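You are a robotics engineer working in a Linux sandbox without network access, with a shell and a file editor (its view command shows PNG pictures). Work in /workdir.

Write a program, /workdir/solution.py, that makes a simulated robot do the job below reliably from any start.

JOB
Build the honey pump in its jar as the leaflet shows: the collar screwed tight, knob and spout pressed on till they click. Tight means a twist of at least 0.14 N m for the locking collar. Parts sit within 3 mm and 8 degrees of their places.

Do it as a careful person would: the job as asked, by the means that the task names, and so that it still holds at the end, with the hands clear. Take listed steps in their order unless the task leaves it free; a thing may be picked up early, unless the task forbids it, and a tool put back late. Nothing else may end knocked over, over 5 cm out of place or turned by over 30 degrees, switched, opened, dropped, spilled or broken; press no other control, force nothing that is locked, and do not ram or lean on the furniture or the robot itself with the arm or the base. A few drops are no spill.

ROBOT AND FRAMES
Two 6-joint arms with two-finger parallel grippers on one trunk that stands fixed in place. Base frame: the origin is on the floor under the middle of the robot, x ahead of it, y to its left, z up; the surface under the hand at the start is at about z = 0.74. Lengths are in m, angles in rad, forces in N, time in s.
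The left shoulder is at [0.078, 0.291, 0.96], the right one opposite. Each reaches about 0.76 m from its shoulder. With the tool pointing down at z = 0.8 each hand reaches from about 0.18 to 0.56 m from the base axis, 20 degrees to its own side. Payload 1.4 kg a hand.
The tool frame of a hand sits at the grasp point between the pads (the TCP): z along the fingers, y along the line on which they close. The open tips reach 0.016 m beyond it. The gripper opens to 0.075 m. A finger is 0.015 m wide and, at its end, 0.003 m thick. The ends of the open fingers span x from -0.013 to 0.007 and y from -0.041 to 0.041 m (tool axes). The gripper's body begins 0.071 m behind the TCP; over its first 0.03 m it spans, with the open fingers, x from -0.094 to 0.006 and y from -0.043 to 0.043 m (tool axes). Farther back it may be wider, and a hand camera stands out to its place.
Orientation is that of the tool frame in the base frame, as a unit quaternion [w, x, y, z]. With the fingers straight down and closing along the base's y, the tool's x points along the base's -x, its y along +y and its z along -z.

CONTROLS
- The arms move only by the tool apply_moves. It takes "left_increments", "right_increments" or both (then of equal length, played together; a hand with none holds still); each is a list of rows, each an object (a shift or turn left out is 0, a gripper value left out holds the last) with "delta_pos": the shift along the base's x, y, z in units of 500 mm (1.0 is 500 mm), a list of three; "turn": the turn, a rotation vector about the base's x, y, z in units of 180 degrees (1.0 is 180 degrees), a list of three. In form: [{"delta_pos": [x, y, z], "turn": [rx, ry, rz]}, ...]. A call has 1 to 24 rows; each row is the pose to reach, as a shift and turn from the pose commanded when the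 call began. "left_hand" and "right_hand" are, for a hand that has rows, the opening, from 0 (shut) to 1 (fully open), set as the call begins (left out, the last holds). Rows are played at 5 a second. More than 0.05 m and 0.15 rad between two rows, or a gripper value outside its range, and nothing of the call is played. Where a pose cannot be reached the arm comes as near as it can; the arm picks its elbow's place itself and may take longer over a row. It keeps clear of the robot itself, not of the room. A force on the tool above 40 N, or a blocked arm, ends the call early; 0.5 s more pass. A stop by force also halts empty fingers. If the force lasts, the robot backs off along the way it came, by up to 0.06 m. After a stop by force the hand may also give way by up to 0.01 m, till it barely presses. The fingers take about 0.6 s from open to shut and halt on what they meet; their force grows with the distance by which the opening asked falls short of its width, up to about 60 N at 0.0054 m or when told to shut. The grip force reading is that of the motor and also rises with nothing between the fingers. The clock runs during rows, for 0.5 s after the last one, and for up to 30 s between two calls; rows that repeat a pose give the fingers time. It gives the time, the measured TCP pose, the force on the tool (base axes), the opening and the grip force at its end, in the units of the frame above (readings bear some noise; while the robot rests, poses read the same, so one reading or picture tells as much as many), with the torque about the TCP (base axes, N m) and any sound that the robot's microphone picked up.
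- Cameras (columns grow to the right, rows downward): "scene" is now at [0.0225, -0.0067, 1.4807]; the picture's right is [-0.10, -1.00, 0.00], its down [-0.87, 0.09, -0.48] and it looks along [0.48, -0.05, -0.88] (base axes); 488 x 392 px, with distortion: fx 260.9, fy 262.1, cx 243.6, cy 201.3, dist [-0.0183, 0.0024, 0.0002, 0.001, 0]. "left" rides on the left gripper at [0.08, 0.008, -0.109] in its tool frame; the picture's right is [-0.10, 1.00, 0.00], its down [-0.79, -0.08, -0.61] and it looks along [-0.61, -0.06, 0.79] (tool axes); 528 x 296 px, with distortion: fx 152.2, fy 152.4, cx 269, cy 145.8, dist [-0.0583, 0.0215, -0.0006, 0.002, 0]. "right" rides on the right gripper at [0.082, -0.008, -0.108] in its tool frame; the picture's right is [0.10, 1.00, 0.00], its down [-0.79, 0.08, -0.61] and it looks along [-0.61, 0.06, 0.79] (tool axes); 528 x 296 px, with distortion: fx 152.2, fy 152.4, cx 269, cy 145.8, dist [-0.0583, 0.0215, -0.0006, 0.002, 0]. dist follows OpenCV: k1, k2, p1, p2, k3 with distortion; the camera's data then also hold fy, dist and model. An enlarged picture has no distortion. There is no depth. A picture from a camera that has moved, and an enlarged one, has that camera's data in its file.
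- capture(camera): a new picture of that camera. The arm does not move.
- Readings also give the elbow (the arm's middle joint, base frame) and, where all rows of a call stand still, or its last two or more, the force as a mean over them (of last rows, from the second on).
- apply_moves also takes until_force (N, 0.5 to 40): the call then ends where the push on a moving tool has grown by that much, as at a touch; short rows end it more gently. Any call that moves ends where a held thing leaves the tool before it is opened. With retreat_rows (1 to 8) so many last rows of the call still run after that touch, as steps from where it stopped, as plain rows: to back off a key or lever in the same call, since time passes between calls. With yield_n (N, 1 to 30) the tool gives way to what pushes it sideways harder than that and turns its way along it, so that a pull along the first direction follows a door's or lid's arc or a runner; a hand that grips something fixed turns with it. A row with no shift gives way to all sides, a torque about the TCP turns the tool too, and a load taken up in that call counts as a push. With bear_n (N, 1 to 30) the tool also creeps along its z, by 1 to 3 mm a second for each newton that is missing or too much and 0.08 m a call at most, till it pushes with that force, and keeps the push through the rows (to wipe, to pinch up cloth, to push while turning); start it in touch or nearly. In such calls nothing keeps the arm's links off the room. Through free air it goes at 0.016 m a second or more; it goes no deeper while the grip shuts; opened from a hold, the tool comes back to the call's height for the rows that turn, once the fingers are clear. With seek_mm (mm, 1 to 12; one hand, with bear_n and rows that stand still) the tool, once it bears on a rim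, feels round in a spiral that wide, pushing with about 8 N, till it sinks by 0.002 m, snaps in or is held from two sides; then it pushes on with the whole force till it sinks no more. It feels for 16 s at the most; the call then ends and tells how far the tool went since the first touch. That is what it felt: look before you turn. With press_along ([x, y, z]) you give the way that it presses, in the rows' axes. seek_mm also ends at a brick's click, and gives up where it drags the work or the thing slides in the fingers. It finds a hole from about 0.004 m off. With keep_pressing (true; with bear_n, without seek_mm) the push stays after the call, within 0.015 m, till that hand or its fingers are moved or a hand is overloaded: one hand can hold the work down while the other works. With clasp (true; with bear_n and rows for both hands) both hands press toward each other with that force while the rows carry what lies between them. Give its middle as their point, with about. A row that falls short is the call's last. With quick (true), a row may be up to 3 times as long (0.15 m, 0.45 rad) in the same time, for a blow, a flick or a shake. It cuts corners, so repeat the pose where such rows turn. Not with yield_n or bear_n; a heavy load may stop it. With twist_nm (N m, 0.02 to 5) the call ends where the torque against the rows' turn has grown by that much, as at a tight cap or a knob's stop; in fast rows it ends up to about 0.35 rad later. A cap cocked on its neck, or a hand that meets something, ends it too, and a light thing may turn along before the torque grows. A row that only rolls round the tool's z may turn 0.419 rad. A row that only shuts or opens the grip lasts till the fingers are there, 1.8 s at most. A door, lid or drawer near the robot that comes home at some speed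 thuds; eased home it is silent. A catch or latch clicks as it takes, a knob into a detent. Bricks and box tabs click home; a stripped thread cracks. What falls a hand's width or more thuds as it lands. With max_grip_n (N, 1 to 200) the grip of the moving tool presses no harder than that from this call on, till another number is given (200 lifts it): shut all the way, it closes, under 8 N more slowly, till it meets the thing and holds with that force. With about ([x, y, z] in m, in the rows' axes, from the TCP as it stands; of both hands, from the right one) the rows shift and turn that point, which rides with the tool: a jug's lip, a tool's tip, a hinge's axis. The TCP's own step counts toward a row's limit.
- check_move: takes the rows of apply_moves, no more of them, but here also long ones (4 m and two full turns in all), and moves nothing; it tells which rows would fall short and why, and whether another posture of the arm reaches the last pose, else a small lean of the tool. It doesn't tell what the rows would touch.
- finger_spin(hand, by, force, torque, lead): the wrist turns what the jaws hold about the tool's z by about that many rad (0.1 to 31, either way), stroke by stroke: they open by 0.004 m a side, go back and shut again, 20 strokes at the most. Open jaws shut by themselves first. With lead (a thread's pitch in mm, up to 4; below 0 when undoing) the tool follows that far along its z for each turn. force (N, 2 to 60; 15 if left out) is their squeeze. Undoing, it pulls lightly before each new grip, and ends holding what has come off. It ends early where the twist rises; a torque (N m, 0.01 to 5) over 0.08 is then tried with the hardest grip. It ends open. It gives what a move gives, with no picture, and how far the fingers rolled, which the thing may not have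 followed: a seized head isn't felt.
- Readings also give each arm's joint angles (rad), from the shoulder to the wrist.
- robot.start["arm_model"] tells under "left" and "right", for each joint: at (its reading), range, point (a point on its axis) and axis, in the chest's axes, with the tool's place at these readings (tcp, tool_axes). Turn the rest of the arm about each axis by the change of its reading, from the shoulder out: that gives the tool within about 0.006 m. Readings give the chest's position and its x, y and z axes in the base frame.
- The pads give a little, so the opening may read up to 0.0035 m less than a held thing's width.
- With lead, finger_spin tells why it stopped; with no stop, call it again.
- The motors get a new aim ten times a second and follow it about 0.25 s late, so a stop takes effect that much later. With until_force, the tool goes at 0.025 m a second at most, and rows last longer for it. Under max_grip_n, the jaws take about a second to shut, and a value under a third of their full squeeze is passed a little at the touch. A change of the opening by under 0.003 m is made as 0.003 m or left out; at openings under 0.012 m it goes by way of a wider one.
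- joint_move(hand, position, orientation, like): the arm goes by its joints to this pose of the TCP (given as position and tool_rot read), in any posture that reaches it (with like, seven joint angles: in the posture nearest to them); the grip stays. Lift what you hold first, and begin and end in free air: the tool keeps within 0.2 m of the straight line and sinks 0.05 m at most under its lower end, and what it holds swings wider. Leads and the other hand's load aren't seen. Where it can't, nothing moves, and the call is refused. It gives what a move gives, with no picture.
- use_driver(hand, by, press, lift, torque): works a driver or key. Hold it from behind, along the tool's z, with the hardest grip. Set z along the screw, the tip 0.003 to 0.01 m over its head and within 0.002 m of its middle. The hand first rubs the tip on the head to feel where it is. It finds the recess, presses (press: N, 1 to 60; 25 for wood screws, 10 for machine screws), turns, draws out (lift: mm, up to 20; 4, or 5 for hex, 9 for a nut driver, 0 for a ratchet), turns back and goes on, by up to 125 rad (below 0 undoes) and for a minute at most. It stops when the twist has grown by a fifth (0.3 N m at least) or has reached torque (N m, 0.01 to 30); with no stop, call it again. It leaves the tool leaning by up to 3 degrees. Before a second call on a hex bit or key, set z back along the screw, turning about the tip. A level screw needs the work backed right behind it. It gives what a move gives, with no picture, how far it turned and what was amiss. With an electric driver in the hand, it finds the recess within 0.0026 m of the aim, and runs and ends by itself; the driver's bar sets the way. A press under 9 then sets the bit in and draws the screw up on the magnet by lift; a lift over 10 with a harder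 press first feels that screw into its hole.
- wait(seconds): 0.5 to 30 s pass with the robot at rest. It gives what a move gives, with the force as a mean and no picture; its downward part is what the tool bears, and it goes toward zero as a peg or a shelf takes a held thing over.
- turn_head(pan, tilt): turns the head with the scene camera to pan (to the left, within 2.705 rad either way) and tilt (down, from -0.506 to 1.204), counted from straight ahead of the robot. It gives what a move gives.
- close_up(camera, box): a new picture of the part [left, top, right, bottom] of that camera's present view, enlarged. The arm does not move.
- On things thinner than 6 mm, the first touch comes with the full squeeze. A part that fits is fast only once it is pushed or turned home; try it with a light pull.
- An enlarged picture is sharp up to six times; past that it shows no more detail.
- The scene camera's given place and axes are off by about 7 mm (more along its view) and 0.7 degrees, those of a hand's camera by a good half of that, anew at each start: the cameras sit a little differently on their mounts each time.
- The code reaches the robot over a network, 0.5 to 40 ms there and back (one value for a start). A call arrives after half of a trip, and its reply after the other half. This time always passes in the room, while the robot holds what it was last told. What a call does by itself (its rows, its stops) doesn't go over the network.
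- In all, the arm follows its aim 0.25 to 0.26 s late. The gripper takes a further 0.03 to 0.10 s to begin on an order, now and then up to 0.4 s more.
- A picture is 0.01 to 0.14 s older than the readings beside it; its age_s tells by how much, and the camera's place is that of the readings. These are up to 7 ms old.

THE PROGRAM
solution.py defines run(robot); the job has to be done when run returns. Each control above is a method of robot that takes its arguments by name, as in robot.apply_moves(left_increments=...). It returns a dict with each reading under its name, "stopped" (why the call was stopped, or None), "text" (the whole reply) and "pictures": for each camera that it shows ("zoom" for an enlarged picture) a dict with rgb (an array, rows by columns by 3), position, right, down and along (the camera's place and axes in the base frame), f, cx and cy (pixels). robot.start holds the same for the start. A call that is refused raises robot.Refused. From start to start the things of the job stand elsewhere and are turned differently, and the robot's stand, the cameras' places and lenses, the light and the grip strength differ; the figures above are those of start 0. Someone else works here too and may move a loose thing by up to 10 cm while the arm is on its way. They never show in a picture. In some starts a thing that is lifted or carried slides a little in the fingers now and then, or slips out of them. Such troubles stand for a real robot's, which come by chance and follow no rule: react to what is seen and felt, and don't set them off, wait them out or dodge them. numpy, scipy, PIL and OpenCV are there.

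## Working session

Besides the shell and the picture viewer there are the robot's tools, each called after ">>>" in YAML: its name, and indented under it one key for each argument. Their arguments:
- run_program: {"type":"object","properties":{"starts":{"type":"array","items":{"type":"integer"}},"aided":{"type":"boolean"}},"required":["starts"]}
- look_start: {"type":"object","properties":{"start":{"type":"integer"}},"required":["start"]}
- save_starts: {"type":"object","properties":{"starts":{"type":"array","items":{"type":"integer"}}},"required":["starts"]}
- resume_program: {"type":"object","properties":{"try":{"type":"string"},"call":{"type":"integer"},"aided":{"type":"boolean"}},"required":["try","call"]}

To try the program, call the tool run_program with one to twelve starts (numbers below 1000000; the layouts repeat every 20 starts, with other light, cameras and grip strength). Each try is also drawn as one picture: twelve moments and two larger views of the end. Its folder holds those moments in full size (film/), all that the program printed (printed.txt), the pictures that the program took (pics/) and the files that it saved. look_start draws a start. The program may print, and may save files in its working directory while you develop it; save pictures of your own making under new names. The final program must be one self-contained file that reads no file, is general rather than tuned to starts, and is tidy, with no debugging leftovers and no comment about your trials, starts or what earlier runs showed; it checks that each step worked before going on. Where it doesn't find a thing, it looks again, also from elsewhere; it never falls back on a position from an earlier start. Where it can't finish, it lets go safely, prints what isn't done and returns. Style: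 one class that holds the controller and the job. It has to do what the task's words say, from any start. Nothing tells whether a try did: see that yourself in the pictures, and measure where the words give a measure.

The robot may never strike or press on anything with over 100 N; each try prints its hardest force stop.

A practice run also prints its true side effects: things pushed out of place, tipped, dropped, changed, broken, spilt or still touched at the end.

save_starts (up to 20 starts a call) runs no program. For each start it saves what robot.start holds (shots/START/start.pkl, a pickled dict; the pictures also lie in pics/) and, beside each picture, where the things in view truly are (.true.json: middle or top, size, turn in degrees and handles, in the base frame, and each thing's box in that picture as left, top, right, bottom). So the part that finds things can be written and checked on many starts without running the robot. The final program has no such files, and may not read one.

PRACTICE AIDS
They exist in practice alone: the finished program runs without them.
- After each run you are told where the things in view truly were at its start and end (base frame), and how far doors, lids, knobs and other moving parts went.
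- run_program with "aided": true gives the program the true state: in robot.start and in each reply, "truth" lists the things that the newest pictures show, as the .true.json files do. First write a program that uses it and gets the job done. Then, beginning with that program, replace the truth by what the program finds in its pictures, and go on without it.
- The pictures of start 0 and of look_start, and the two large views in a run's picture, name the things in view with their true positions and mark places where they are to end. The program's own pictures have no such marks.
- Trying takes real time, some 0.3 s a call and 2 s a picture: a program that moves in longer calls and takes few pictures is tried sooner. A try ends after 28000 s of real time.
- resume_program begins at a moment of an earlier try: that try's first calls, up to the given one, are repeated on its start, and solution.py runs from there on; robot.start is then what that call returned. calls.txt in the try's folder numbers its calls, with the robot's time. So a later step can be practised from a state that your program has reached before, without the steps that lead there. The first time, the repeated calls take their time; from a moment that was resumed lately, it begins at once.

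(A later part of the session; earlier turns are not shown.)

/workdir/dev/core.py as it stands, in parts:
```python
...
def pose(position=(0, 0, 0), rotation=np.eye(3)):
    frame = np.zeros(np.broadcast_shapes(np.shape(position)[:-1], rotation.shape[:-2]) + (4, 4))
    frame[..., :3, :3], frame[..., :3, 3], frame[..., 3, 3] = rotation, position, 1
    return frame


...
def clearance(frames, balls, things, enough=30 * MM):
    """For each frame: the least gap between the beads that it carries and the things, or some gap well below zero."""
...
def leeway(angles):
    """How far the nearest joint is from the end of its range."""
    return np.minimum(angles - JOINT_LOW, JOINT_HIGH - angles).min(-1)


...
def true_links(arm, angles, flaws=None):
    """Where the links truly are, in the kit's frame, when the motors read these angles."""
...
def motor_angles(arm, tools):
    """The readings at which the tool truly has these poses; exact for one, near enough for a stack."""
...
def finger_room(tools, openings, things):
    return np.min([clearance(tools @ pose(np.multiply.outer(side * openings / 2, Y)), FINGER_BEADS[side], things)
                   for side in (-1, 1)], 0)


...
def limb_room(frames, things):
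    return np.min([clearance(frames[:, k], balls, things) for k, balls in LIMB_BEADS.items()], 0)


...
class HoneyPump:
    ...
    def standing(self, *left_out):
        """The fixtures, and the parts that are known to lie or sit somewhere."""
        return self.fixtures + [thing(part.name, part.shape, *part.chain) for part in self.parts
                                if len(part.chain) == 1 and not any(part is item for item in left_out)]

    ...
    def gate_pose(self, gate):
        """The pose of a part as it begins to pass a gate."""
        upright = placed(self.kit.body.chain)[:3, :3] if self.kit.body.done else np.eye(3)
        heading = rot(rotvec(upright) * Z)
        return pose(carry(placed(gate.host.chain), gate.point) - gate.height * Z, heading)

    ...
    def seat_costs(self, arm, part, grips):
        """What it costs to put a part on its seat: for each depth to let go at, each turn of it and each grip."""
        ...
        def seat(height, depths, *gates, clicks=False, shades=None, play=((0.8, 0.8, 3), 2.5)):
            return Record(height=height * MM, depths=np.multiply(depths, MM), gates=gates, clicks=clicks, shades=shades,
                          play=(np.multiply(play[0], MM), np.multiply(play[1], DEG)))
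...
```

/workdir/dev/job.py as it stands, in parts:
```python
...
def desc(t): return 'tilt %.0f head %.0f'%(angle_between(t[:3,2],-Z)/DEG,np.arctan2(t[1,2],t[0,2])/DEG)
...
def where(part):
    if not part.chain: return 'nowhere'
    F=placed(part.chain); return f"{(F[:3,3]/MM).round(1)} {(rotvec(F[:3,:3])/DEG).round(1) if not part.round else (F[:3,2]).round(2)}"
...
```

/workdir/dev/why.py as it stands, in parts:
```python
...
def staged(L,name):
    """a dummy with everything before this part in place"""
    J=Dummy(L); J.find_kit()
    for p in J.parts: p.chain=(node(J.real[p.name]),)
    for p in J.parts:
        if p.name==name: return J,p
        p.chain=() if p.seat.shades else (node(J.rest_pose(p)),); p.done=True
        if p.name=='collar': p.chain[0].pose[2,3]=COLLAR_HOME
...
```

```bash
cd /workdir; cat src/c_parts.py | head -90; git log --oneline 2>/dev/null | head -3; ls dev | head -80
```

```text
# ---------------------------------------------------------------- the kit

BARREL, OUTLET = (0, 20), (0, -26)
BOARD_X, BOARD_Y, BOARD_THICK, TABLE_HEIGHT = (-170, 110), (-270, 270), 14, 0.74
TEES = (-125, 115), (-125, 205)
JAR_FLOOR, JAR_TOP, LID_THICK = 4, 90, 3.6
COLLAR_WIDTH, COLLAR_HOME = 42.3 * MM, 94 * MM

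BOARD = box(BOARD_X, BOARD_Y, (-BOARD_THICK, 0), 6, foot=False)
STANDS = shape(
    cylinder(16.7, 0, 13.8, (-50, 205), 12.4), cylinder(6.7, 0, 13.7, (-50, 125)),
    cylinder(13.8, 0, 16.4, (-80, -216), 8.9), box((-134.5, -123), (-223.8, -208.2), (0, 46.8), foot=False),
    *[cylinder(7.3, 0, 7, tee, rims=(0,)) for tee in TEES],
    *[box(xs, ys, (0, 16.3), foot=False) for xs in ((-56, -24), (24, 56)) for ys in ((-82, -76), (76, 82))],
    *[solid(grid(xs, ys, (0, 16))) for xs in ((-56, -49), (49, 56)) for ys in ((-76, -51), (51, 76))])
JAR = shape(
    edge(oblong(46, 72.7, 5, JAR_TOP + 0.2), 0, 3), edge(oblong(48, 75, 6, JAR_TOP - 0.3), 0, 3),
    edge([(-48, y, z) for y, z in ((50, 35.2), (50, 68.4), (-50, 68.4), (-50, 35.2), (50, 35.2))], 0, 3),
    *[edge([(x, y, 18), (x, y, 88)], 6, 3) for x, y in grid((-42, 42), (-69, 69))],
    solid(np.vstack([oblong(48, 75, 6, z) for z in (0, JAR_TOP)]), np.vstack([oblong(46, 73, 4, z) for z in (4, 99)])))
TABLE = shape(solid(grid((-235, 450), (-900, 330), (-60, -BOARD_THICK))))
LANDMARKS = "board", "stands", "jar"
# Room that the hands leave alone, for what stands beside and behind the board.
KEEP_OUT = shape(solid(np.vstack([oblong(100, 90, 60, -14), oblong(85, 75, 60, 70), oblong(50, 40, 39, 130)])
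                       + (-15, -420, 0)),
                 solid(grid((-200, 150), (-900, -530), (-14, 50))),
                 solid([(x, y, z) for x, z in ((185, -14), (400, -14), (270, 265), (320, 265)) for y in (-170, 215)]))


def body_shape():
    return shape(box((-19, 19), (-41, 41), (0, 7.6)), cylinder(15.8, 7.6, 82, BARREL, 11.9, ()),
                 cylinder(19.2, 82, 85.6, BARREL, 11.9), cylinder(15.8, 85.6, 112, BARREL, 11.9, (1,)),
                 circle(15.8, 7.6, BARREL), cylinder(12.25, 7.6, 103.7, OUTLET, 9.1))


def lid_shape():
    holes = (16.9, BARREL), (13.35, OUTLET)
    return shape(box((-48, 48), (-75, 75), (0, LID_THICK), 3, [drum([(r, -1), (r, 5)], at) for r, at in holes]),
                 *[circle(r, z, at) for r, at in holes for z in (0, LID_THICK)],
                 box((33.5, 43), (-24.4, 24.4), (LID_THICK, 28)))


def spring_shape():
    turns = np.linspace(0, 9.5, 300)
    wire = np.c_[10.05 * np.cos(2 * np.pi * turns), 10.05 * np.sin(2 * np.pi * turns),
                 np.interp(turns, (1.05, 8.45), (1.1, 54.1))]
    return shape(edge(wire, 0.9, 4), solid(drum([(11, 0), (11, 55)])), opaque=False)


def knob_shape():
    dome = [(11.2 + 7.7 * np.cos(turn), 15.2 + 7.7 * np.sin(turn)) for turn in np.linspace(0, 1.57, 4)]
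    return shape(edge([(0, 0, 0), (0, 0, 15.2)], 18.9), circle(18.9, 0), circle(5, 0),
                 circle(11.2, 15.2, rounding=7.7), solid(drum([(18.9, 0)] + dome), drum([(5, -1), (5, 12)])))


def spout_shape():
    bend = [(-11.6 * (1 - np.cos(turn)), 0, 24.1 + 11.6 * np.sin(turn)) for turn in np.linspace(0, np.pi / 2, 4)]
    path = np.array([(0, 0, 13.4), *bend, (-65.8, 0, 35.7), (-78.5, 0, 18.3)])
    mouth = hoop(5.3, 0) @ swing(Z, path[-1] - path[-2]).T + path[-1]
    return shape(cylinder(8.35, -14.5, 0, rims=()), circle(7.1, -16), cylinder(12.5, 0, 13.4),
                 pipe(path, 5.3), edge(mouth, 0, 1.5))


SHAPES = {
    "body": body_shape(),
    "ball": sphere(8),
    "spring": spring_shape(),
    "plunger": shape(cylinder(11.25, 0, 13), cylinder(4.85, 13, 83.4, rims=(1,)), circle(3.7, 85),
                     solid(drum([(4.85, 83.4), (3.7, 85)]))),
    "lid": lid_shape(),
    "collar": shape(cylinder(21.15, 0, 23, bore=16.5, rims=(0,)), cylinder(21.15, 23, 26, bore=5.6, rims=(1,))),
    "ring": cylinder(11.8, 0, 11, bore=5.5),
    "knob": knob_shape(),
    "spout": spout_shape(),
}
__pycache__
asdummy.py
core.py
det.py
det2.py
drift.py
dsum
dummy.py
ed.py
geo0.py
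job.py
kit.py
maps.py
mc.py
models0.py
plans.py
poses.py
poses0.pkl
poses1.pkl
poses10.pkl
poses11.pkl
poses12.pkl
poses13.pkl
poses14.pkl
poses15.pkl
poses16.pkl
poses17.pkl
poses18.pkl
poses19.pkl
poses2.pkl
poses3.pkl
poses4.pkl
poses5.pkl
poses6.pkl
poses7.pkl
poses8.pkl
poses9.pkl
press_run.py
rb.py
shapefit.py
show.py
steps_run.py
survey_run.py
t1.py
t2.py
t3.py
t4.py
t5.py
t6.py
t7.py
t8.py
why.py
wrapper.py
```

```bash
cd /workdir; for r in 051_start17 051_start14 051_start12 051_start9 051_start2; do echo == $r; grep -h "plan lid\|set_down\|put lid" runs/$r/log.txt | cut -c1-170 | head -8; done; cat src/e_arm.py
```

```text
== 051_start17
[292] plan lid right [15.13  0.93] w 9.5 tilt 45 head -43  at [  65.3 -205.7    0. ] [  -0.    -0.  -132.6] 1s
[306] TROUBLE install_lid RuntimeError('the right arm did not get through') travel < set_down < bring < install
[312] TROUBLE install_lid RuntimeError('the right arm did not get through') travel < set_down < bring < install
[318] TROUBLE install_lid RuntimeError('the right arm did not get through') travel < set_down < bring < install
[324] TROUBLE install_lid RuntimeError('the right arm did not get through') travel < set_down < bring < install
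[330] TROUBLE install_lid RuntimeError('the right arm did not get through') travel < set_down < bring < install
    if costs.min() > 20 and self.set_down(arm, *self.detours(part, self.direct_costs(part))[:2], costs.min()):
  File "/workdir/dev/job.py", line 79, in set_down
== 051_start14
[235] plan lid right [9.51 0.87] w 9.5 tilt 38 head -14  at [  76.9 -175.9    0. ] [  -0.   -0. -104.] 1s
[249] TROUBLE install_lid RuntimeError('the right arm did not get through') travel < set_down < bring < install
[261] set_down True [-126.     1.7    3.8] [ -2.1   0.7 -98.5] (np.float64(inf),)
[265] plan lid right [3.67 1.82] w 9.5 tilt 83 head -7  at [-128.6    3.6    0. ] [ -0.    0.  -97.4] 0s
[276] plan lid left [5.72 1.21] w 48.8 tilt 45 head -98  at [-128.9    4.4    0. ] [  0.   -0.  -97.6] 0s
[291] put lid left tilt 45 head -0 26.0 cost 2.3
[544] set_down True [-143.7  172.1   19.8] [-0.18 -0.98  0.01] (np.float64(inf),)
== 051_start12
[315] plan lid right [8.04 0.53] w 48.8 tilt 31 head 3  at [  70.2 -165.2    0. ] [  -0.    -0.  -177.3] 2s
[328] TROUBLE install_lid RuntimeError('the right arm did not get through') travel < set_down < bring < install
[334] set_down True [  65.1 -180.     0.1] [ -0.3   0.  179.8] ()
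[338] plan lid right [8.04 0.53] w 48.8 tilt 31 head -0  at [  64.9 -181.5    0. ] [  0.   -0.  179.7] 2s
[351] TROUBLE install_lid RuntimeError('the right arm did not get through') travel < set_down < bring < install
[357] set_down True [  65.9 -180.3    0.8] [ -0.2  -0.3 179.8] ()
[361] plan lid right [8.04 0.53] w 48.8 tilt 31 head -0  at [  65.9 -180.4    0. ] [ -0.    0.  179.9] 2s
[374] TROUBLE install_lid RuntimeError('the right arm did not get through') travel < set_down < bring < install
== 051_start9
[328] plan lid right [9.67 0.88] w 9.5 tilt 23 head -53  at [  49.2 -195.8    0. ] [  -0.    -0.  -142.9] 1s
[351] set_down True [  45.1 -180.5    0.8] [  0.2  -0.4 -59.9] (np.float64(inf),)
[354] plan lid right [3.84 1.34] w 48.8 tilt 23 head -60  at [  43.8 -179.7    0. ] [  0.   -0.  -60.2] 0s
[374] put lid right tilt 22 head -1 20.0 cost 2.5
== 051_start2
[252] set_down True [-122.5   65.1    2. ] [-0.01  0.01  1.  ] ()
[370] plan lid right [14.93  1.18] w 9.5 tilt 45 head -26  at [  73.9 -213.6    0. ] [ 0.  -0.  63.9] 1s
[389] set_down True [ -83.5 -138.8    1. ] [ 0.1 -0.5 80. ] (np.float64(inf),)
[392] plan lid right [8.79 0.93] w 48.8 tilt 53 head 81  at [ -84.6 -139.7    0. ] [ 0.  -0.  80.6] 1s
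[405] put lid right tilt 53 head 0 26.0 cost 6.0


# ---------------------------------------------------------------- the arms

SIDES = {"left": 1, "right": -1}
JOINT_AXES = np.array([Z, Y, Y, Y, Z, X])
JOINT_SEATS = pose(MM * np.array([(0, 0, 0), (20, 0, 0), (0, 0, 264), (245, 0, 60), (74, 0, 0), (0, 0, 0)]))
JOINT_SEATS[2] = JOINT_SEATS[2] @ spin(Y, -np.pi / 2)
TOOL_SEAT = pose((0.1663, 0, -0.044), rot(Y * np.pi / 2))
JOINT_LOW = np.array([-2.0, -1.5, 0.45, -1.51, -1.51, -2.04])
JOINT_HIGH = np.array([2.0, 2.0, 2.9, 1.51, 1.51, 2.04])
LINK_MASSES = (1, (0, 0, 0.13), 1.4), (2, (0.13, 0, 0.05), 1.0), (3, (0.06, 0, 0.02), 0.45), (5, (0.057, 0, 0), 1.0)
STIFFNESS = np.array([80, 80, 80, 12, 12, 12])
FRICTION_LAG = np.array([4, 15, 11, 10, 8, 6]) * 1e-3
SAG = np.array([0, -2, -3, 1, 0, 0]) * 1e-3
BACKLASH = 0.002
WRIST_TORQUE, MOST_YIELD = 2.2, 0.215
FULL_OPENING = 0.075
TRUNK = shape(solid(grid((-60, 162), (-412, 412), (835, 895))), solid(drum([(30, 890), (30, 1500)], (-35, 0))))

# What the readings don't tell of an arm, in rows of six: the place of its foot, the seat of its tool,
# and for each joint its zero, its give under load, its backlash and what is left over.
FLAW_MEAN = np.array([[0] * 6] * 3 + [[0, 0, 0, 0.007, 0.007, 0], [BACKLASH] * 6, [0] * 6]).ravel()
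FLAW_SPREAD = np.array([[0.02, 0.02, 0.008, 0.015, 0.015, 0.03], [0.001] * 3 + [0.007] * 3, [0.028] * 6,
                        [1e-4, 0.001, 0.001, 0.004, 0.006, 0.001], [0.0007] * 6,
                        [0.001, 0.001, 0.001, 0.002, 0.002, 0.002]]).ravel()


def links(angles):
    """The frames of the six joints and of the tool, from the arm's foot."""
    frames = [np.eye(4)]
    for k in range(6):
        frames.append(frames[-1] @ JOINT_SEATS[k] @ spin(JOINT_AXES[k], angles[..., k]))
    return np.stack(frames[1:] + [frames[-1] @ TOOL_SEAT], -3)


def tool_at(angles):
    return links(angles)[..., 6, :, :]


def joint_angles(tools):
    """The joint angles that bring the tool to these poses; out of reach, the elbow is left straight."""
    wrist = carry(tools, (-0.044, 0, -0.1663))
    heading = np.arctan2(wrist[..., 1], wrist[..., 0])
    axes = rot(np.multiply.outer(-heading, Z)) @ tools[..., :3, :3]
    pitch = (np.arctan2(-axes[..., 2, 2], axes[..., 0, 2]) + np.pi / 2) % (2 * np.pi) - np.pi / 2
    yaw = np.arcsin(np.clip(axes[..., 1, 2], -1, 1))
    roll = np.arctan2(np.sin(pitch) * axes[..., 0, 1] + np.cos(pitch) * axes[..., 2, 1],
                      (axes[..., 1, 1] + 1e-12) / np.maximum(np.cos(yaw), 1e-6))
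    out = length(wrist[..., :2]) - 0.02 - 0.074 * np.cos(pitch)
    up = wrist[..., 2] + 0.074 * np.sin(pitch)
    upper, fore = 0.264, np.hypot(0.245, 0.06)
    bend = np.arccos(np.clip((out ** 2 + up ** 2 - upper ** 2 - fore ** 2) / (2 * upper * fore), -1, 1))
    shoulder = np.arctan2(out, up) - np.arctan2(fore * np.sin(bend), upper + fore * np.cos(bend))
    elbow = bend + np.arctan2(0.06, 0.245)
    return np.stack([heading, shoulder, elbow, pitch - shoulder - elbow + np.pi / 2, yaw, roll], -1)


def leeway(angles):
    """How far the nearest joint is from the end of its range."""
    return np.minimum(angles - JOINT_LOW, JOINT_HIGH - angles).min(-1)


def levers(frames, point):
    """How a point moves with each joint."""
    axes = np.einsum("kij,kj->ki", frames[:6, :3, :3], JOINT_AXES)
    return np.cross(axes, point - frames[:6, :3, 3])


def burden(arm):
    """The downward force on the tool: the weight of what it holds, less the push that it exerts."""
    return (arm.part.weight if arm.part else 0.0) - arm.push


def yielding(arm, angles):
    """How far the aim has to lie beyond these angles for the soft joints to hold them.

    A push that is too much for the wrist is leaned a little toward the way in which the hand points.
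    """
    frames = links(angles)
    slopes = levers(frames, frames[6, :3, 3])
    load = slopes[:, 2] * burden(arm)
    lean = np.linalg.lstsq(slopes[3:5, :2], load[3:5].clip(-WRIST_TORQUE, WRIST_TORQUE) - load[3:5], rcond=0.1)[0]
    return SAG + (load + slopes[:, :2] @ lean * min(1, 7 / (length(lean) + 1e-9))) / STIFFNESS


def joint_errors(arm, angles, flaws):
    frames = links(angles)
    load = -burden(arm) * levers(frames, frames[6, :3, 3])[:, 2]
    for k, at, mass in LINK_MASSES:
        load -= 9.81 * mass * levers(frames, carry(frames[k], at))[:, 2] * (np.arange(6) <= k)
    flank = np.clip(arm.flank + load / 0.04, -1, 1)
    return np.einsum("...kj,kj->...j", flaws[..., 2:, :], [np.ones(6), load, flank, np.ones(6)])


def true_links(arm, angles, flaws=None):
    """Where the links truly are, in the kit's frame, when the motors read these angles."""
    flaws = arm.flaws if flaws is None else flaws
    flaws = flaws.reshape(flaws.shape[:-1] + (6, 6))
    errors = joint_errors(arm, angles if angles.ndim == 1 else angles[len(angles) // 2], flaws)
    frames = twisted(arm.foot, flaws[..., :1, :]) @ links(angles + errors)
    frames[..., 6, :, :] = twisted(frames[..., 6, :, :], flaws[..., 1, :])
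    return frames


def motor_angles(arm, tools):
    """The readings at which the tool truly has these poses; exact for one, near enough for a stack."""
    flaws = arm.flaws.reshape(6, 6)
    true = joint_angles(inverse(twisted(arm.foot, flaws[0])) @ tools @ inverse(twisted(np.eye(4), flaws[1])))
    angles = true - joint_errors(arm, arm.angles, flaws)
    for _ in range(2 * (tools.ndim == 2)):
        angles = true - joint_errors(arm, angles, flaws)
    return angles


def tool_doubt(arm):
    """The tool's pose as reckoned, its slopes against the arm's flaws, and its covariance."""
    tools = true_links(arm, arm.angles, arm.flaws + 1e-5 * np.eye(37, 36, -1))[:, 6]
    slopes = twist(tools[0], tools[1:]).T / 1e-5
    return tools[0], slopes, slopes @ arm.doubt @ slopes.T


def learn_flaws(arm, seen, information):
    """A Kalman update of the arm's flaws from a fit that placed the tool."""
    reckoned, slopes, doubt = tool_doubt(arm)
    gain = arm.doubt @ slopes.T @ np.linalg.inv(doubt)
    arm.flaws = arm.flaws + gain @ twist(reckoned, seen)
    arm.doubt = arm.doubt - gain @ (doubt - np.linalg.inv(np.linalg.inv(doubt) + information)) @ gain.T


def note_travel(arm, angles):
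    """Takes in a new reading: backlash changes sides, and what was only locally true fades."""
    travel, arm.angles = angles - arm.angles, angles
    arm.flank = np.clip(arm.flank - travel / BACKLASH, -1, 1)
    kept = np.r_[np.ones(30), np.exp(-np.abs(travel) / 0.2 - 0.02)]
    arm.flaws = arm.flaws * kept
    arm.doubt = arm.doubt * np.outer(kept, kept) + np.diag((1 - kept ** 2) * FLAW_SPREAD ** 2)


def row_aims(start, end, pace):
    """Joint aims from one to another, no farther apart than a row may be."""
    tools = tool_at(np.linspace(start, end, 9))
    hops = twist(tools[:-1], tools[1:])
    count = 8 * max(length(hops[:, :3]).max() / 0.04, length(hops[:, 3:]).max() / 0.13, np.abs(end - start).max() / 1.2)
    return list(np.linspace(start, end, 2 + int(count / pace))[1:])


def tool_pose(position, heading, tilt, roll=0.0):
    """A tool that leans from straight down toward a heading."""
    return pose(position) @ spin(Z, heading) @ spin(Y, np.pi - np.asarray(tilt)) @ spin(Z, roll)


# A finger, level by level from its tip: z, x of the near and of the far edge, and thickness.
FINGER = np.array([(16, 5.4, -3, 3), (8, 6.2, -12.3, 3.9), (-14, 8.3, -26.7, 6.4), (-26, 9.4, -34.5, 10),
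                   (-40, 10.8, -43.6, 14.4), (-56, 12.3, -56, 19), (-71, 12.3, -80, 20)])


def finger_shape(side):
    levels = [[(x, side * y, z) for y in (0, thick) for x in (near, far)] for z, near, far, thick in FINGER]
    inner_near, inner_far, outer_near, _ = np.swapaxes(levels, 0, 1)
    lines = inner_near[:6], inner_far[:5], outer_near[:6], [outer_near[0], inner_near[0], inner_far[0]]
    return shape(*[edge(line, 0, 1.5) for line in lines], *[solid(a + b) for a, b in zip(levels, levels[1:])])


def finger_beads(side):
    rows = []
    for z, count in (14.2, 2), (9, 3), (2, 4), (-6, 4), (-14, 4), (-24, 4), (-36, 4), (-50, 4), (-62, 5):
        near, far, thick = (np.interp(-z, -FINGER[:, 0], column) for column in FINGER.T[1:])
        across = np.linspace(near - thick / 2, far + thick / 2, count)
        spare = max(-z / 12, 0)
        rows.append(beads(grid(across, [side * (thick / 2 + spare)], [z]), thick / 2 + spare))
    return np.vstack(rows)


FINGER_SHAPES = {side: finger_shape(side) for side in (-1, 1)}
FINGER_BEADS = {side: finger_beads(side) for side in (-1, 1)}
PALM = shape(solid(grid((-92, 12), (-46, 46), (-84, -58))), solid(grid((-100, -70), (-16, 16), (-116, -84))),
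             solid(drum([(31, -84), (31, -175)], (-44, 0))), solid(grid((-20, 80), (-12, 12), (-128, -112))),
             solid(grid((73, 103), (-19, 19), (-131, -101))))
PALM_BEADS = np.vstack([beads(grid((-1, -22, -43, -64, -84), (-36, -12, 12, 36), [-71]), 13),
                        beads(grid([-44], [0], (-108, -140, -170)), 33), beads([(-86, 0, -100)], 20),
                        beads(grid((0, 22, 44, 66), [0], [-120]), 8), beads(grid([88], (-7, 7), [-116]), 14.5)])
LIMBS = {1: ([(0, 0, 70), (0, 0, 264)], 42), 2: ([(0, 0, 0), (50, 0, 58), (245, 0, 60)], 38),
         3: ([(74, 0, -30), (74, 0, 100)], 42)}
LIMB_SHAPES = {k: shape(*pipe(path, radius).solids) for k, (path, radius) in LIMBS.items()}
LIMB_BEADS = {k: edge(path, radius, 45)[:, (0, 1, 2, 6)] for k, (path, radius) in LIMBS.items()}
```

```bash
cd /workdir/dev; export OMP_NUM_THREADS=1 OPENBLAS_NUM_THREADS=1; cat > /tmp/lid2.py <<'E'
import sys; sys.path.insert(0,'/workdir/dev')
from why import *
def table(J,arm,tools,widths,things,lift,spare):
    op=widths+spare; R={}
    for nm,(up,back) in dict(at=(0,0),up=(lift,0),back=(0,APPROACH),half=(lift/2,0)).items():
        T=pose(up*Z)@tools@pose(-back*Z); q=motor_angles(arm,T)
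        R['lee_'+nm]=leeway(q)*100; R['fin_'+nm]=finger_room(T,op,things)/MM; R['palm_'+nm]=clearance(T,PALM_BEADS,things,.036)/MM; R['limb_'+nm]=limb_room(true_links(arm,q),things)/MM
    R['shut']=finger_room(tools,widths-1*MM,things)/MM
    return R
if __name__=='__main__':
  for L in map(int,sys.argv[1:]):
    J,p=staged(L,'lid'); things=J.standing(p); g=p.grips
    for arm in J.arms:
      c=J.seat_costs(arm,p,g)[:,0]
      for di,depth in enumerate(p.seat.depths):
        if di!=1: continue
        F=pose(-depth*Z)@J.gate_pose(p.seat.gates[-1]); lift=J.gate_pose(p.seat.gates[0])[2,3]+HOVER-F[2,3]
        T=F@g.tools; sel=np.where((g.widths>.04)&(T[:,0,2]>0.3)&(T[:,2,2]<0.2))[0]
        R=table(J,arm,T[sel],g.widths[sel],things,lift,RELEASE)
        print(L,arm.name,'lift',lift)
        for i,k in enumerate(sel):
            if R['lee_at'][i]>0 and R['lee_up'][i]>-5: print('  ',desc(T[k]),'camup' if T[k][2,0]>0 else 'camdn',(g.tools[k][:3,3]/MM).round(),c[:,k].round(1),' '.join(f'{n}={r[i]:.0f}' for n,r in R.items() if r[i]<(6 if n[:3]!='shu' else 3)))
E
python3 /tmp/lid2.py 14 17 2>&1 | cut -c1-200 | awk 'NR%2==1' | head -70
```

```text
14 left lift 0.097
   tilt 82 head -0 camdn [30.  0. 16.] [inf inf inf] fin_at=-6 fin_back=-2 fin_half=-1 shut=-10
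   tilt 82 head -0 camdn [25.  0. 17.] [inf inf inf] fin_at=-7 fin_back=-2 fin_half=-0 shut=-8
   tilt 75 head -0 camdn [30.  0. 17.] [inf inf inf] fin_at=-6 fin_back=-0 fin_half=1 shut=-7
   tilt 75 head -0 camdn [25.  0. 18.] [inf inf inf] fin_at=-6 fin_back=1 fin_half=1 shut=-6
   tilt 68 head -0 camdn [30.  0. 18.] [inf inf inf] fin_at=-3 palm_at=3 fin_back=3 fin_half=3 shut=-3
   tilt 68 head -0 camdn [25.  0. 20.] [inf inf inf] fin_at=-3 fin_back=4 fin_half=4 shut=-4
   tilt 60 head -0 camdn [28.  0. 21.] [inf inf inf] fin_at=-1 palm_at=4 fin_back=4 fin_half=4 shut=-1
   tilt 53 head -0 camdn [31.  0. 20.] [inf inf inf] fin_at=1 palm_at=-2 fin_back=1 shut=-3
   tilt 53 head -0 camdn [27.  0. 23.] [inf inf inf] fin_at=3 palm_at=1 fin_back=2 shut=-6
   tilt 45 head -0 camdn [29.  0. 23.] [inf inf inf] fin_at=-1 palm_at=3 fin_back=1 shut=-5
   tilt 82 head -0 camdn [34.  0. 22.] [inf inf inf] fin_at=-7 fin_back=0 fin_half=2 shut=-7
   tilt 82 head -0 camdn [27.  0. 22.] [inf inf inf] fin_at=-6 fin_back=1 fin_half=2 shut=-6
   tilt 75 head -0 camdn [34.  0. 22.] [inf inf inf] fin_at=-3 fin_back=4 fin_half=4 shut=-3
   tilt 75 head -0 camdn [27.  0. 24.] [inf inf inf] fin_at=-2 fin_back=4 fin_half=4 shut=-2
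   tilt 68 head -0 camdn [34.  0. 23.] [inf inf inf] fin_at=1 palm_at=3 fin_back=4 fin_half=3 shut=-5
   tilt 68 head -0 camdn [27.  0. 25.] [inf inf inf] fin_at=2 palm_at=5 fin_back=3 fin_half=4 shut=-2
   tilt 60 head -0 camdn [34.  0. 23.] [inf inf inf] fin_at=3 palm_at=0 fin_back=2 shut=-3
   tilt 60 head -0 camdn [28.  0. 27.] [inf inf inf] fin_at=-2 fin_back=3 shut=-5
   tilt 53 head -0 camdn [34.  0. 24.] [inf inf inf] fin_at=-3 palm_at=1 fin_back=2 shut=-7
   tilt 53 head -0 camdn [28.  0. 28.] [inf inf inf] fin_at=-0 palm_at=6 fin_back=2 shut=-4
   tilt 45 head -0 camdn [34.  0. 24.] [inf inf inf] fin_at=-0 palm_at=-0 fin_back=2 shut=-3
   tilt 45 head -0 camdn [29.  0. 29.] [inf inf inf] fin_at=-3 palm_at=4 fin_back=2 shut=-5
14 right lift 0.097
   tilt 82 head -0 camdn [30.  0. 16.] [inf inf inf] fin_at=-6 fin_back=-2 fin_half=-1 shut=-10
   tilt 82 head -0 camdn [25.  0. 17.] [inf inf inf] fin_at=-7 fin_back=-2 fin_half=-0 shut=-8
   tilt 75 head -0 camdn [30.  0. 17.] [inf inf inf] fin_at=-6 fin_back=-0 fin_half=1 shut=-7
   tilt 75 head -0 camdn [25.  0. 18.] [inf inf inf] fin_at=-6 fin_back=1 fin_half=1 shut=-6
   tilt 68 head -0 camdn [30.  0. 18.] [inf inf inf] fin_at=-3 palm_at=3 fin_back=3 fin_half=3 shut=-3
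   tilt 68 head -0 camdn [25.  0. 20.] [inf inf inf] fin_at=-3 fin_back=4 fin_half=4 shut=-4
   tilt 60 head -0 camdn [28.  0. 21.] [inf inf inf] fin_at=-1 palm_at=4 fin_back=4 fin_half=4 shut=-1
   tilt 82 head -0 camdn [34.  0. 22.] [inf inf inf] fin_at=-7 fin_back=0 fin_half=2 shut=-7
   tilt 82 head -0 camdn [27.  0. 22.] [inf inf inf] fin_at=-6 fin_back=1 fin_half=2 shut=-6
   tilt 75 head -0 camdn [34.  0. 22.] [inf inf inf] fin_at=-3 fin_back=4 fin_half=4 shut=-3
   tilt 75 head -0 camdn [27.  0. 24.] [inf inf inf] fin_at=-2 fin_back=4 fin_half=4 shut=-2
   tilt 68 head -0 camdn [34.  0. 23.] [inf inf inf] fin_at=1 palm_at=3 fin_back=4 fin_half=3 shut=-5
   tilt 68 head -0 camdn [27.  0. 25.] [inf inf inf] fin_at=2 palm_at=5 fin_back=3 fin_half=4 shut=-2
   tilt 60 head -0 camdn [34.  0. 23.] [inf inf inf] fin_at=3 palm_at=0 fin_back=2 shut=-3
   tilt 60 head -0 camdn [28.  0. 27.] [inf inf inf] fin_at=-2 fin_back=3 shut=-5
17 left lift 0.097
   tilt 82 head -0 camdn [30.  0. 16.] [inf inf inf] fin_at=-6 fin_back=-2 fin_half=-1 shut=-10
   tilt 82 head -0 camdn [25.  0. 17.] [inf inf inf] fin_at=-7 fin_back=-2 fin_half=-0 shut=-8
   tilt 75 head -0 camdn [30.  0. 17.] [inf inf inf] fin_at=-6 fin_back=-0 fin_half=1 shut=-7
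   tilt 75 head -0 camdn [25.  0. 18.] [inf inf inf] fin_at=-6 fin_back=1 fin_half=1 shut=-6
   tilt 82 head -0 camdn [30.  0. 22.] [inf inf inf] fin_at=-6 fin_back=1 fin_half=2 shut=-7
   tilt 82 head -0 camdn [25.  0. 23.] [inf inf inf] fin_at=-5 fin_back=1 fin_half=1 shut=-6
   tilt 75 head -0 camdn [30.  0. 23.] [inf inf inf] fin_at=-2 fin_back=4 fin_half=4 shut=-3
   tilt 75 head -0 camdn [25.  0. 24.] [ inf  inf 13.5] fin_at=-1 fin_back=4 fin_half=4 shut=-1
   tilt 82 head -0 camdn [34.  0. 16.] [inf inf inf] fin_at=-7 fin_back=-4 fin_half=-2 shut=-11
   tilt 82 head -0 camdn [27.  0. 16.] [inf inf inf] fin_at=-7 fin_back=-4 fin_half=-0 shut=-9
   tilt 75 head -0 camdn [34.  0. 16.] [inf inf inf] fin_at=-7 fin_back=-1 fin_half=1 shut=-8
   tilt 75 head -0 camdn [27.  0. 18.] [inf inf inf] fin_at=-7 fin_back=0 fin_half=1 shut=-6
   tilt 68 head -0 camdn [34.  0. 17.] [inf inf inf] fin_at=-4 palm_at=-0 fin_back=3 fin_half=3 shut=-5
   tilt 68 head -0 camdn [27.  0. 19.] [inf inf inf] fin_at=-2 palm_at=5 fin_back=3 fin_half=4 shut=-4
   tilt 60 head -0 camdn [30.  0. 19.] [inf inf inf] fin_at=0 palm_at=1 fin_back=3 fin_half=4 shut=-2
   tilt 60 head -0 camdn [26.  0. 22.] [inf inf inf] fin_at=-0 palm_at=6 fin_back=3 fin_half=4 shut=-2
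   tilt 53 head -0 camdn [28.  0. 22.] [inf inf inf] fin_at=2 palm_at=-0 fin_back=1 fin_half=5 shut=-5
   tilt 82 head -0 camdn [34.  0. 22.] [inf inf inf] fin_at=-7 fin_back=0 fin_half=2 shut=-7
   tilt 82 head -0 camdn [27.  0. 22.] [inf inf inf] fin_at=-6 fin_back=1 fin_half=2 shut=-6
   tilt 75 head -0 camdn [34.  0. 22.] [inf inf inf] fin_at=-3 fin_back=4 fin_half=4 shut=-3
   tilt 75 head -0 camdn [27.  0. 24.] [inf inf inf] fin_at=-2 fin_back=4 fin_half=4 shut=-2
   tilt 68 head -0 camdn [34.  0. 23.] [inf inf inf] fin_at=1 palm_at=3 fin_back=4 fin_half=3 shut=-5
   tilt 68 head -0 camdn [27.  0. 25.] [inf inf inf] fin_at=2 palm_at=5 fin_back=3 fin_half=4 shut=-2
   tilt 60 head -0 camdn [34.  0. 23.] [inf inf inf] fin_at=3 palm_at=0 fin_back=2 shut=-3
   tilt 60 head -0 camdn [28.  0. 27.] [inf inf inf] fin_at=-2 fin_back=3 shut=-5
   tilt 53 head -0 camdn [34.  0. 24.] [inf inf inf] fin_at=-3 palm_at=1 fin_back=2 shut=-7
   tilt 53 head -0 camdn [28.  0. 28.] [inf inf inf] fin_at=-0 palm_at=6 fin_back=2 shut=-4
```

```bash
cd /workdir; cat src/b_shapes.py; grep -n "def clearance" -A32 src/*.py | cut -d- -f3- | head -80; cat src/g_control.py
```

```text
# ---------------------------------------------------------------- shapes
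# A shape has edges, for finding it in pictures, and convex solids, for what it hides
# and touches. An edge sample is a point, a tangent and the radius that rounds it.
# The makers below take millimetres.

def edge(points, radius=0.0, step=2.0):
    points = np.asarray(points, float)
    run = np.r_[0, np.cumsum(length(np.diff(points, axis=0)))]
    marks = np.linspace(0, run[-1], 2 * max(2, round(run[-1] / step)) + 1)
    places = np.transpose([np.interp(marks, run, column) for column in points.T])
    middles = places[1::2] * MM
    return np.c_[middles, unit(np.diff(places[::2], axis=0)), np.full(len(middles), radius * MM)]


def hoop(radius, height, centre=(0, 0), count=72):
    turn = np.linspace(0, 2 * np.pi, count + 1)
    return np.c_[centre[0] + radius * np.cos(turn), centre[1] + radius * np.sin(turn),
                 np.full(count + 1, height)]


def circle(radius, height, centre=(0, 0), rounding=0.0):
    return edge(hoop(radius, height, centre), rounding, min(radius / 4, 2.0))


def oblong(half_x, half_y, radius, height):
    signs = (1, 1), (-1, 1), (-1, -1), (1, -1)
    arcs = [hoop(radius, height, np.multiply(sign, (half_x - radius, half_y - radius)), 16)[4 * k:4 * k + 5]
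            for k, sign in enumerate(signs)]
    return np.vstack(arcs + [arcs[0][:1]])


def faces(points):
    planes = ConvexHull(np.asarray(points, float) * MM).equations
    return planes[np.unique(planes.round(5) + 0.0, axis=0, return_index=True)[1]]


def bounded(corners, **more):
    middle = (corners.min(0) + corners.max(0)) / 2
    return Record(corners=corners, middle=middle, half=corners.max(0) - middle, reach=length(corners - middle).max(),
                  **more)


def solid(points, *holes):
    return bounded(np.asarray(points, float) * MM, planes=faces(points), holes=[faces(hole) for hole in holes])


def drum(profile, centre=(0, 0)):
    return np.vstack([hoop(radius, height, centre, 16)[1:] for radius, height in profile])


def shape(*pieces, opaque=True):
    edges = [piece for piece in pieces if isinstance(piece, np.ndarray)]
    solids = [piece for piece in pieces if hasattr(piece, "planes")]
    for piece in pieces:
        if hasattr(piece, "solids"):
            edges.append(piece.edges)
            solids += piece.solids
    return bounded(np.vstack([piece.corners for piece in solids]), edges=np.vstack(edges + [np.zeros((0, 7))]),
                   solids=solids, opaque=opaque)


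def cylinder(radius, low, high, centre=(0, 0), bore=0.0, rims=(0, 1)):
    """An upright cylinder or tube; rims tells which of its two ends show as circles."""
    mouths = [circle(bore, (low, high)[end], centre) for end in rims if bore]
    holes = [drum([(bore, low - 1), (bore, high + 1)], centre)] if bore else []
    return shape(edge([(*centre, low), (*centre, high)], radius), *mouths,
                 *[circle(radius, (low, high)[end], centre) for end in rims],
                 solid(drum([(radius, low), (radius, high)], centre), *holes))


def box(xs, ys, zs, step=3.0, holes=(), foot=True):
    corners = grid(xs, ys, zs)
    pairs = [(a, b) for a, b in itertools.combinations(corners, 2)
             if np.sum(a != b) == 1 and (foot or max(a[2], b[2]) > zs[0])]
    return shape(*[edge(pair, 0, step) for pair in pairs], solid(corners, *holes))


def pipe(path, radius):
    path = np.asarray(path, float)
    rods = [a + drum([(radius, 0), (radius, length(b - a))]) @ swing(Z, b - a).T for a, b in zip(path, path[1:])]
    return shape(edge(path, radius), *map(solid, rods))


def sphere(radius):
    profile = [(radius * np.cos(turn), radius * np.sin(turn)) for turn in np.linspace(-1.4, 1.4, 6)]
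    return shape(*[edge(np.roll(hoop(0.01, 0), k, 1), radius, 0.005) for k in range(3)], solid(drum(profile)))


def beads(points, radius):
    """Small balls (middle and radius) that stand for a moving thing when its way is checked."""
    return np.c_[points, np.full(len(points), radius)] * MM
src/d_vision.py:245:def clearance(frames, balls, things, enough=30 * MM):
    """For each frame: the least gap between the beads that it carries and the things, or some gap well below zero."""
    stack, middle = frames.reshape(-1, 4, 4), (balls[:, :3].min(0) + balls[:, :3].max(0)) / 2
    middles, reach = carry(stack, middle), (length(balls[:, :3] - middle) + balls[:, 3]).max()
    gaps = np.full(len(stack), enough)
    for item in things:
        back, radii = inverse(placed(item.chain)), balls[:, 3] + item.margin
        beyond = box_distance(item.shape, carry(back, middles)) - reach - item.margin
        near = np.flatnonzero((beyond < gaps) & (gaps > -10 * MM))
        points = carry(back @ stack[near], balls[:, :3])
        rows, columns = np.nonzero(box_distance(item.shape, points) - radii < gaps[near, None])
        points, rows, radii = points[rows, columns], near[rows], radii[columns]
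        for piece in item.shape.solids if len(rows) else ():
            close = box_distance(piece, points) - radii < gaps[rows]
            spots = np.c_[points[close], np.ones(close.sum())]
            gap = (piece.planes @ spots.T).max(0)
            for hole in piece.holes:
                gap = np.maximum(gap, -(hole @ spots.T).max(0))
            np.minimum.at(gaps, rows[close], gap - radii[close])
    return gaps.reshape(frames.shape[:-2])


def box_distance(form, points):
    """How far points are outside of the box that holds a shape or a solid."""
    x, y, z = (np.abs(points[..., k] - form.middle[k]) - form.half[k] for k in range(3))
    return np.maximum(np.maximum(x, y), z)


def colours(view, points):
    """The picture's colours at points in the world (black outside of it)."""
    pixels = project(view, carry(inverse(placed(view.chain)), points.reshape(-1, 3))).astype(np.float32)
    return cv2.remap(view.rgb, pixels.reshape(len(points), -1, 2), None, cv2.INTER_LINEAR).reshape(points.shape)



# ---------------------------------------------------------------- the controller and the job

class HoneyPump:
    """Drives the robot through the leaflet. A step that can't be done raises RuntimeError."""

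    def __init__(self, robot):
        self.robot = robot
        self.troubles = RuntimeError, ValueError, robot.Refused
        self.reply = robot.start
        self.arms = [self.make_arm(name, side) for name, side in SIDES.items()]
        self.scene = Record(name="scene", lens=robot.start["pictures"]["scene"], chain=None)
        self.fixtures = []
        self.parts = kit_parts()
        self.kit = Record(**{part.name.replace(" ", "_"): part for part in self.parts})
        self.chance = np.random.default_rng(0)
        self.clicked = False
        self.set_seats()

    def make_arm(self, name, side):
        lens, shoulder = self.reply["pictures"][name], pose((0.06, 0.3 * side, 0.96))
        told = self.told_tool(name)
        arm = Record(name=name, side=side, lens=lens, shoulder=shoulder, foot=shoulder, flaws=FLAW_MEAN,
                     doubt=np.diag(FLAW_SPREAD ** 2), flank=np.zeros(6), way=np.ones(6), part=None,
                     angles=joint_angles(inverse(shoulder) @ told), width=FULL_OPENING, placed=False, push=0.0,
                     mount=node(inverse(told) @ told_camera(lens), 4 * MM, 0.1 * DEG))
        arm.aim = arm.wanted = arm.angles
        arm.rest = joint_angles(tool_pose((0.19, 0.2 * side, 0.07), 0.8 * side, 0.15))
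        self.renew(arm)
        return arm

    # ---- readings

    def told_tool(self, name):
        turn = Rotation.from_quat(np.roll(self.reply[name + "_tool_rot"], -1))
        return pose(self.reply[name + "_position"], turn.as_matrix())

    def take(self, reply):
        self.reply = reply
        self.clicked |= re.search("heard:.*(snap|click)", reply["text"]) is not None
        for arm in self.arms:
            angles = joint_angles(inverse(arm.shoulder) @ self.told_tool(arm.name))
            moved = length(tool_at(angles)[:3, 3] - tool_at(arm.angles)[:3, 3]) > 0.15 * MM
            width, arm.width = arm.width, reply[arm.name + "_width"]
            if moved or abs(width - arm.width) > 0.15 * MM or np.abs(angles - arm.angles).max() > 0.004:
                note_travel(arm, angles)
                self.renew(arm)

    def renew(self, arm):
        """Gives the arm new nodes for where it is now; earlier views keep the ones that they saw."""
        tool, _, doubt = tool_doubt(arm)
        arm.tool = node(tool)
        arm.tool.weight = np.linalg.inv(doubt)
        arm.chain = arm.tool, arm.mount
        frames = true_links(arm, arm.angles)
        pieces = [(arm.name + " finger", FINGER_SHAPES[side], arm.tool, node(pose(side * arm.width / 2 * Y)))
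                  for side in (-1, 1)]
        pieces += [("palm", PALM, arm.tool), *[("limb", form, node(frames[k])) for k, form in LIMB_SHAPES.items()]]
        arm.things = [thing(*piece, margin=25 * MM) for piece in pieces]

    def other(self, arm):
        return self.arms[arm is self.arms[0]]

    def standing(self, *left_out):
        """The fixtures, and the parts that are known to lie or sit somewhere."""
        return self.fixtures + [thing(part.name, part.shape, *part.chain) for part in self.parts
                                if len(part.chain) == 1 and not any(part is item for item in left_out)]

    def carried(self, arm):
        return arm.things + [thing(part.name, part.shape, arm.tool, part.chain[1]) for part in [arm.part] if part]

    def things(self):
        return self.standing() + self.carried(self.arms[0]) + self.carried(self.arms[1])

    # ---- moving

    def send(self, arm, aims, **options):
        """Plays joint aims as rows; tells whether all of them were played."""
        for first in range(0, len(aims), 24):
            start, tools = tool_at(arm.aim), tool_at(np.array(aims[first:first + 24]))
            rows = [{"delta_pos": ((tool - start)[:3, 3] / 0.5).tolist(),
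                     "turn": (rotvec(tool[:3, :3] @ start[:3, :3].T) / np.pi).tolist()} for tool in tools]
            self.take(self.robot.apply_moves(**{arm.name + "_increments": rows}, **options))
            arm.aim = aims[first:first + 24][-1]
            halted = self.reply["stopped"] or "out of reach" in self.reply["text"] or "seek_mm" in options
            if halted:
                arm.push = 0.0
                self.jump(arm, arm.angles)
            if arm.part and arm.width < arm.part.width - 3 * MM:
                part, arm.part = arm.part, None
                part.chain = ()
                raise RuntimeError(f"the {part.name} slipped out of the fingers")
            if halted:
                return False
        return True

    def jump(self, arm, angles):
        """A move by absolute pose, after which the robot's aim is known again."""
        arm.aim = arm.wanted = angles
        aim = np.clip(angles + yielding(arm, angles), JOINT_LOW, JOINT_HIGH)
        tool, side = arm.shoulder @ tool_at(aim), arm.side
        turn = np.roll(Rotation.from_matrix(tool[:3, :3]).as_quat(), 1)
        like = [-side * aim[0], aim[1], 0.0, aim[2], aim[3], np.pi / 2 + side * aim[4], -side * aim[5]]
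        with contextlib.suppress(self.robot.Refused):
            self.take(self.robot.joint_move(hand=arm.name, position=tool[:3, 3].tolist(), orientation=turn.tolist(),
                                            like=list(map(float, like))))
            arm.aim = aim

    def drive(self, arm, route, pace=1.0, **options):
        """Follows joint angles, aiming ahead by what friction and load hold back; tells whether it got through."""
        if leeway(np.array(route)).min() < -0.12:
            raise RuntimeError(f"the {arm.name} arm can't reach that far")
        aims = [arm.aim]
        for there in route:
            way = np.where(np.abs(there - arm.wanted) > 1e-3, np.sign(there - arm.wanted), arm.way)
            lead = way * FRICTION_LAG + yielding(arm, there)
            if (way != arm.way).any():
                aims += row_aims(aims[-1], arm.wanted + lead, 1.0)
            aims += row_aims(aims[-1], there + lead, pace)
            arm.wanted, arm.way = there, way
        return self.send(arm, aims[1:], **options)

    def line(self, arm, tool):
        """Joint angles along the straight line from where the tool was sent last to a pose."""
        start = true_links(arm, arm.wanted)[6]
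        count = 1 + int(length(twist(start, tool) * (1, 1, 1, 0.1, 0.1, 0.1)) / (10 * MM))
        return [motor_angles(arm, between(start, tool, k / count)) for k in range(1, count + 1)]

    def glide(self, arm, tool, pace=0.25):
        return self.drive(arm, self.line(arm, tool), pace)

    def trim(self, arm, share):
        """The robot's aim drifts off the one that is reckoned here; a share of what the arm missed is put down to that."""
        arm.aim = arm.aim + share * np.clip(arm.angles - arm.wanted, -0.06, 0.06)

    def line_up(self, arm, tool, direction, within, point=(0, 0, 0)):
        """Brings a point of the tool to its place by short runs in a direction, since joints stick on small steps."""
        for run in range(8):
            miss = carry(arm.tool.pose, point) - carry(tool, point)
            if length(np.cross(miss, direction)) < within and length(miss) < 2 * MM + within:
                return
            if run > 2 and miss @ direction < -6 * MM:
                raise RuntimeError(f"the {arm.name} hand has met something")
            self.trim(arm, 0.7 if length(miss) > 2 * MM else 0.35)
            goal, start = (motor_angles(arm, pose(-back * direction) @ tool) for back in (0, 8 * MM))
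            way = np.where(goal > start, 1, -1)
            self.drive(arm, [start - 0.6 * way * FRICTION_LAG, *np.linspace(start, goal, 4)[1:]], 0.6)

    def gaps(self, arm, postures, things):
        """The room that the arm and its load have in each of these postures."""
        frames = true_links(arm, postures)
        gaps = [limb_room(frames, things), hand_room(frames[:, 6], arm.width, things)]
        if arm.part:
            gaps.append(clearance(frames[:, 6] @ arm.part.chain[1].pose, arm.part.beads, things))
        return np.min(gaps, 0)

    def find_route(self, arm, goal, strays, margin):
        """The shortest way through free air over some postures of raised arm and some stray ones, or None."""
        things = self.standing() + self.carried(self.other(arm))
        ends = np.array([arm.angles, goal])
        room, tools = self.gaps(arm, ends, things) - 1.5 * MM, tool_at(ends)

        def clear(postures):
            from_ends = length(tool_at(postures)[:, None, :3, 3] - tools[:, :3, 3])
            return self.gaps(arm, postures, things) > np.minimum((room + margin * from_ends / 0.15).min(1), margin)
        upward = np.vstack([Z, *hoop(0.5, 1, count=6)[1:6 * bool(strays) + 1]])
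        raised = pose(np.multiply.outer((0.03, 0.08, 0.14), upward)[:, :, None]) @ tools
        raised = joint_angles(raised).reshape(-1, 6)
        lifts = [end + (0, -up, out, (up - out) * keep, 0, 0) for end in (*ends, ends.mean(0))
                 for up, out in ((0.12, 0), (0.3, 0), (0.3, -0.25), (0.5, 0.3), (0.7, 0.2)) for keep in (0, 1)]
        stops = np.vstack([arm.rest, raised, lifts])
        stops = np.vstack([stops, self.chance.choice(stops, strays) + self.chance.normal(0, 0.15, (strays, 6))])
        stops = stops.clip(JOINT_LOW, JOINT_HIGH)
        stops = np.vstack([ends, stops[clear(stops)]])
        costs = length((stops[:, None] - stops) * (1, 1, 0.7, 0.4, 0.3, 0.2)) + 0.1
        checked = {}
        while len(checked) < 150 + 3 * strays:
            total, before = dijkstra(costs, indices=0, return_predecessors=True)
            if not np.isfinite(total[1]):
                break
            order = [1]
            while order[0]:
                order.insert(0, before[order[0]])
            for a, b in zip(order, order[1:]):
                if (a, b) not in checked:
                    checked[a, b] = clear(np.linspace(stops[a], stops[b], 3 + int(costs[a, b] / 0.025))).all()
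                if not checked[a, b]:
                    costs[a, b] = np.inf
                    break
            else:
                return stops[order[1:]]
        return None

    def follow(self, arm, goal, efforts=3):
        """Takes the arm to joint angles through free air; tells whether it got there."""
        for strays, margin, pace in ((0, 22 * MM, 1), (150, 22 * MM, 1), (150, 8 * MM, 0.4))[:efforts]:
            route = self.find_route(arm, goal, strays, margin)
            if route is not None:
                arrived = self.drive(arm, route, pace * (0.7 if arm.part else 1))
                self.trim(arm, 0.5 * arrived)
                return arrived
        return False

    def park(self, arm):
        if np.abs(arm.angles - arm.rest).max() > 0.1:
            self.follow(arm, arm.rest)

    def travel(self, arm, tool):
        """Takes the tool to a pose, with the other arm out of its way."""
        self.park(self.other(arm))
        if not self.follow(arm, motor_angles(arm, tool)):
            raise RuntimeError(f"the {arm.name} arm did not get through")

    def set_fingers(self, arm, opening, force=200):
        opening = float(np.clip(opening / FULL_OPENING, 0, 1))
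        self.drive(arm, [arm.wanted], max_grip_n=force, **{arm.name + "_hand": opening})
```

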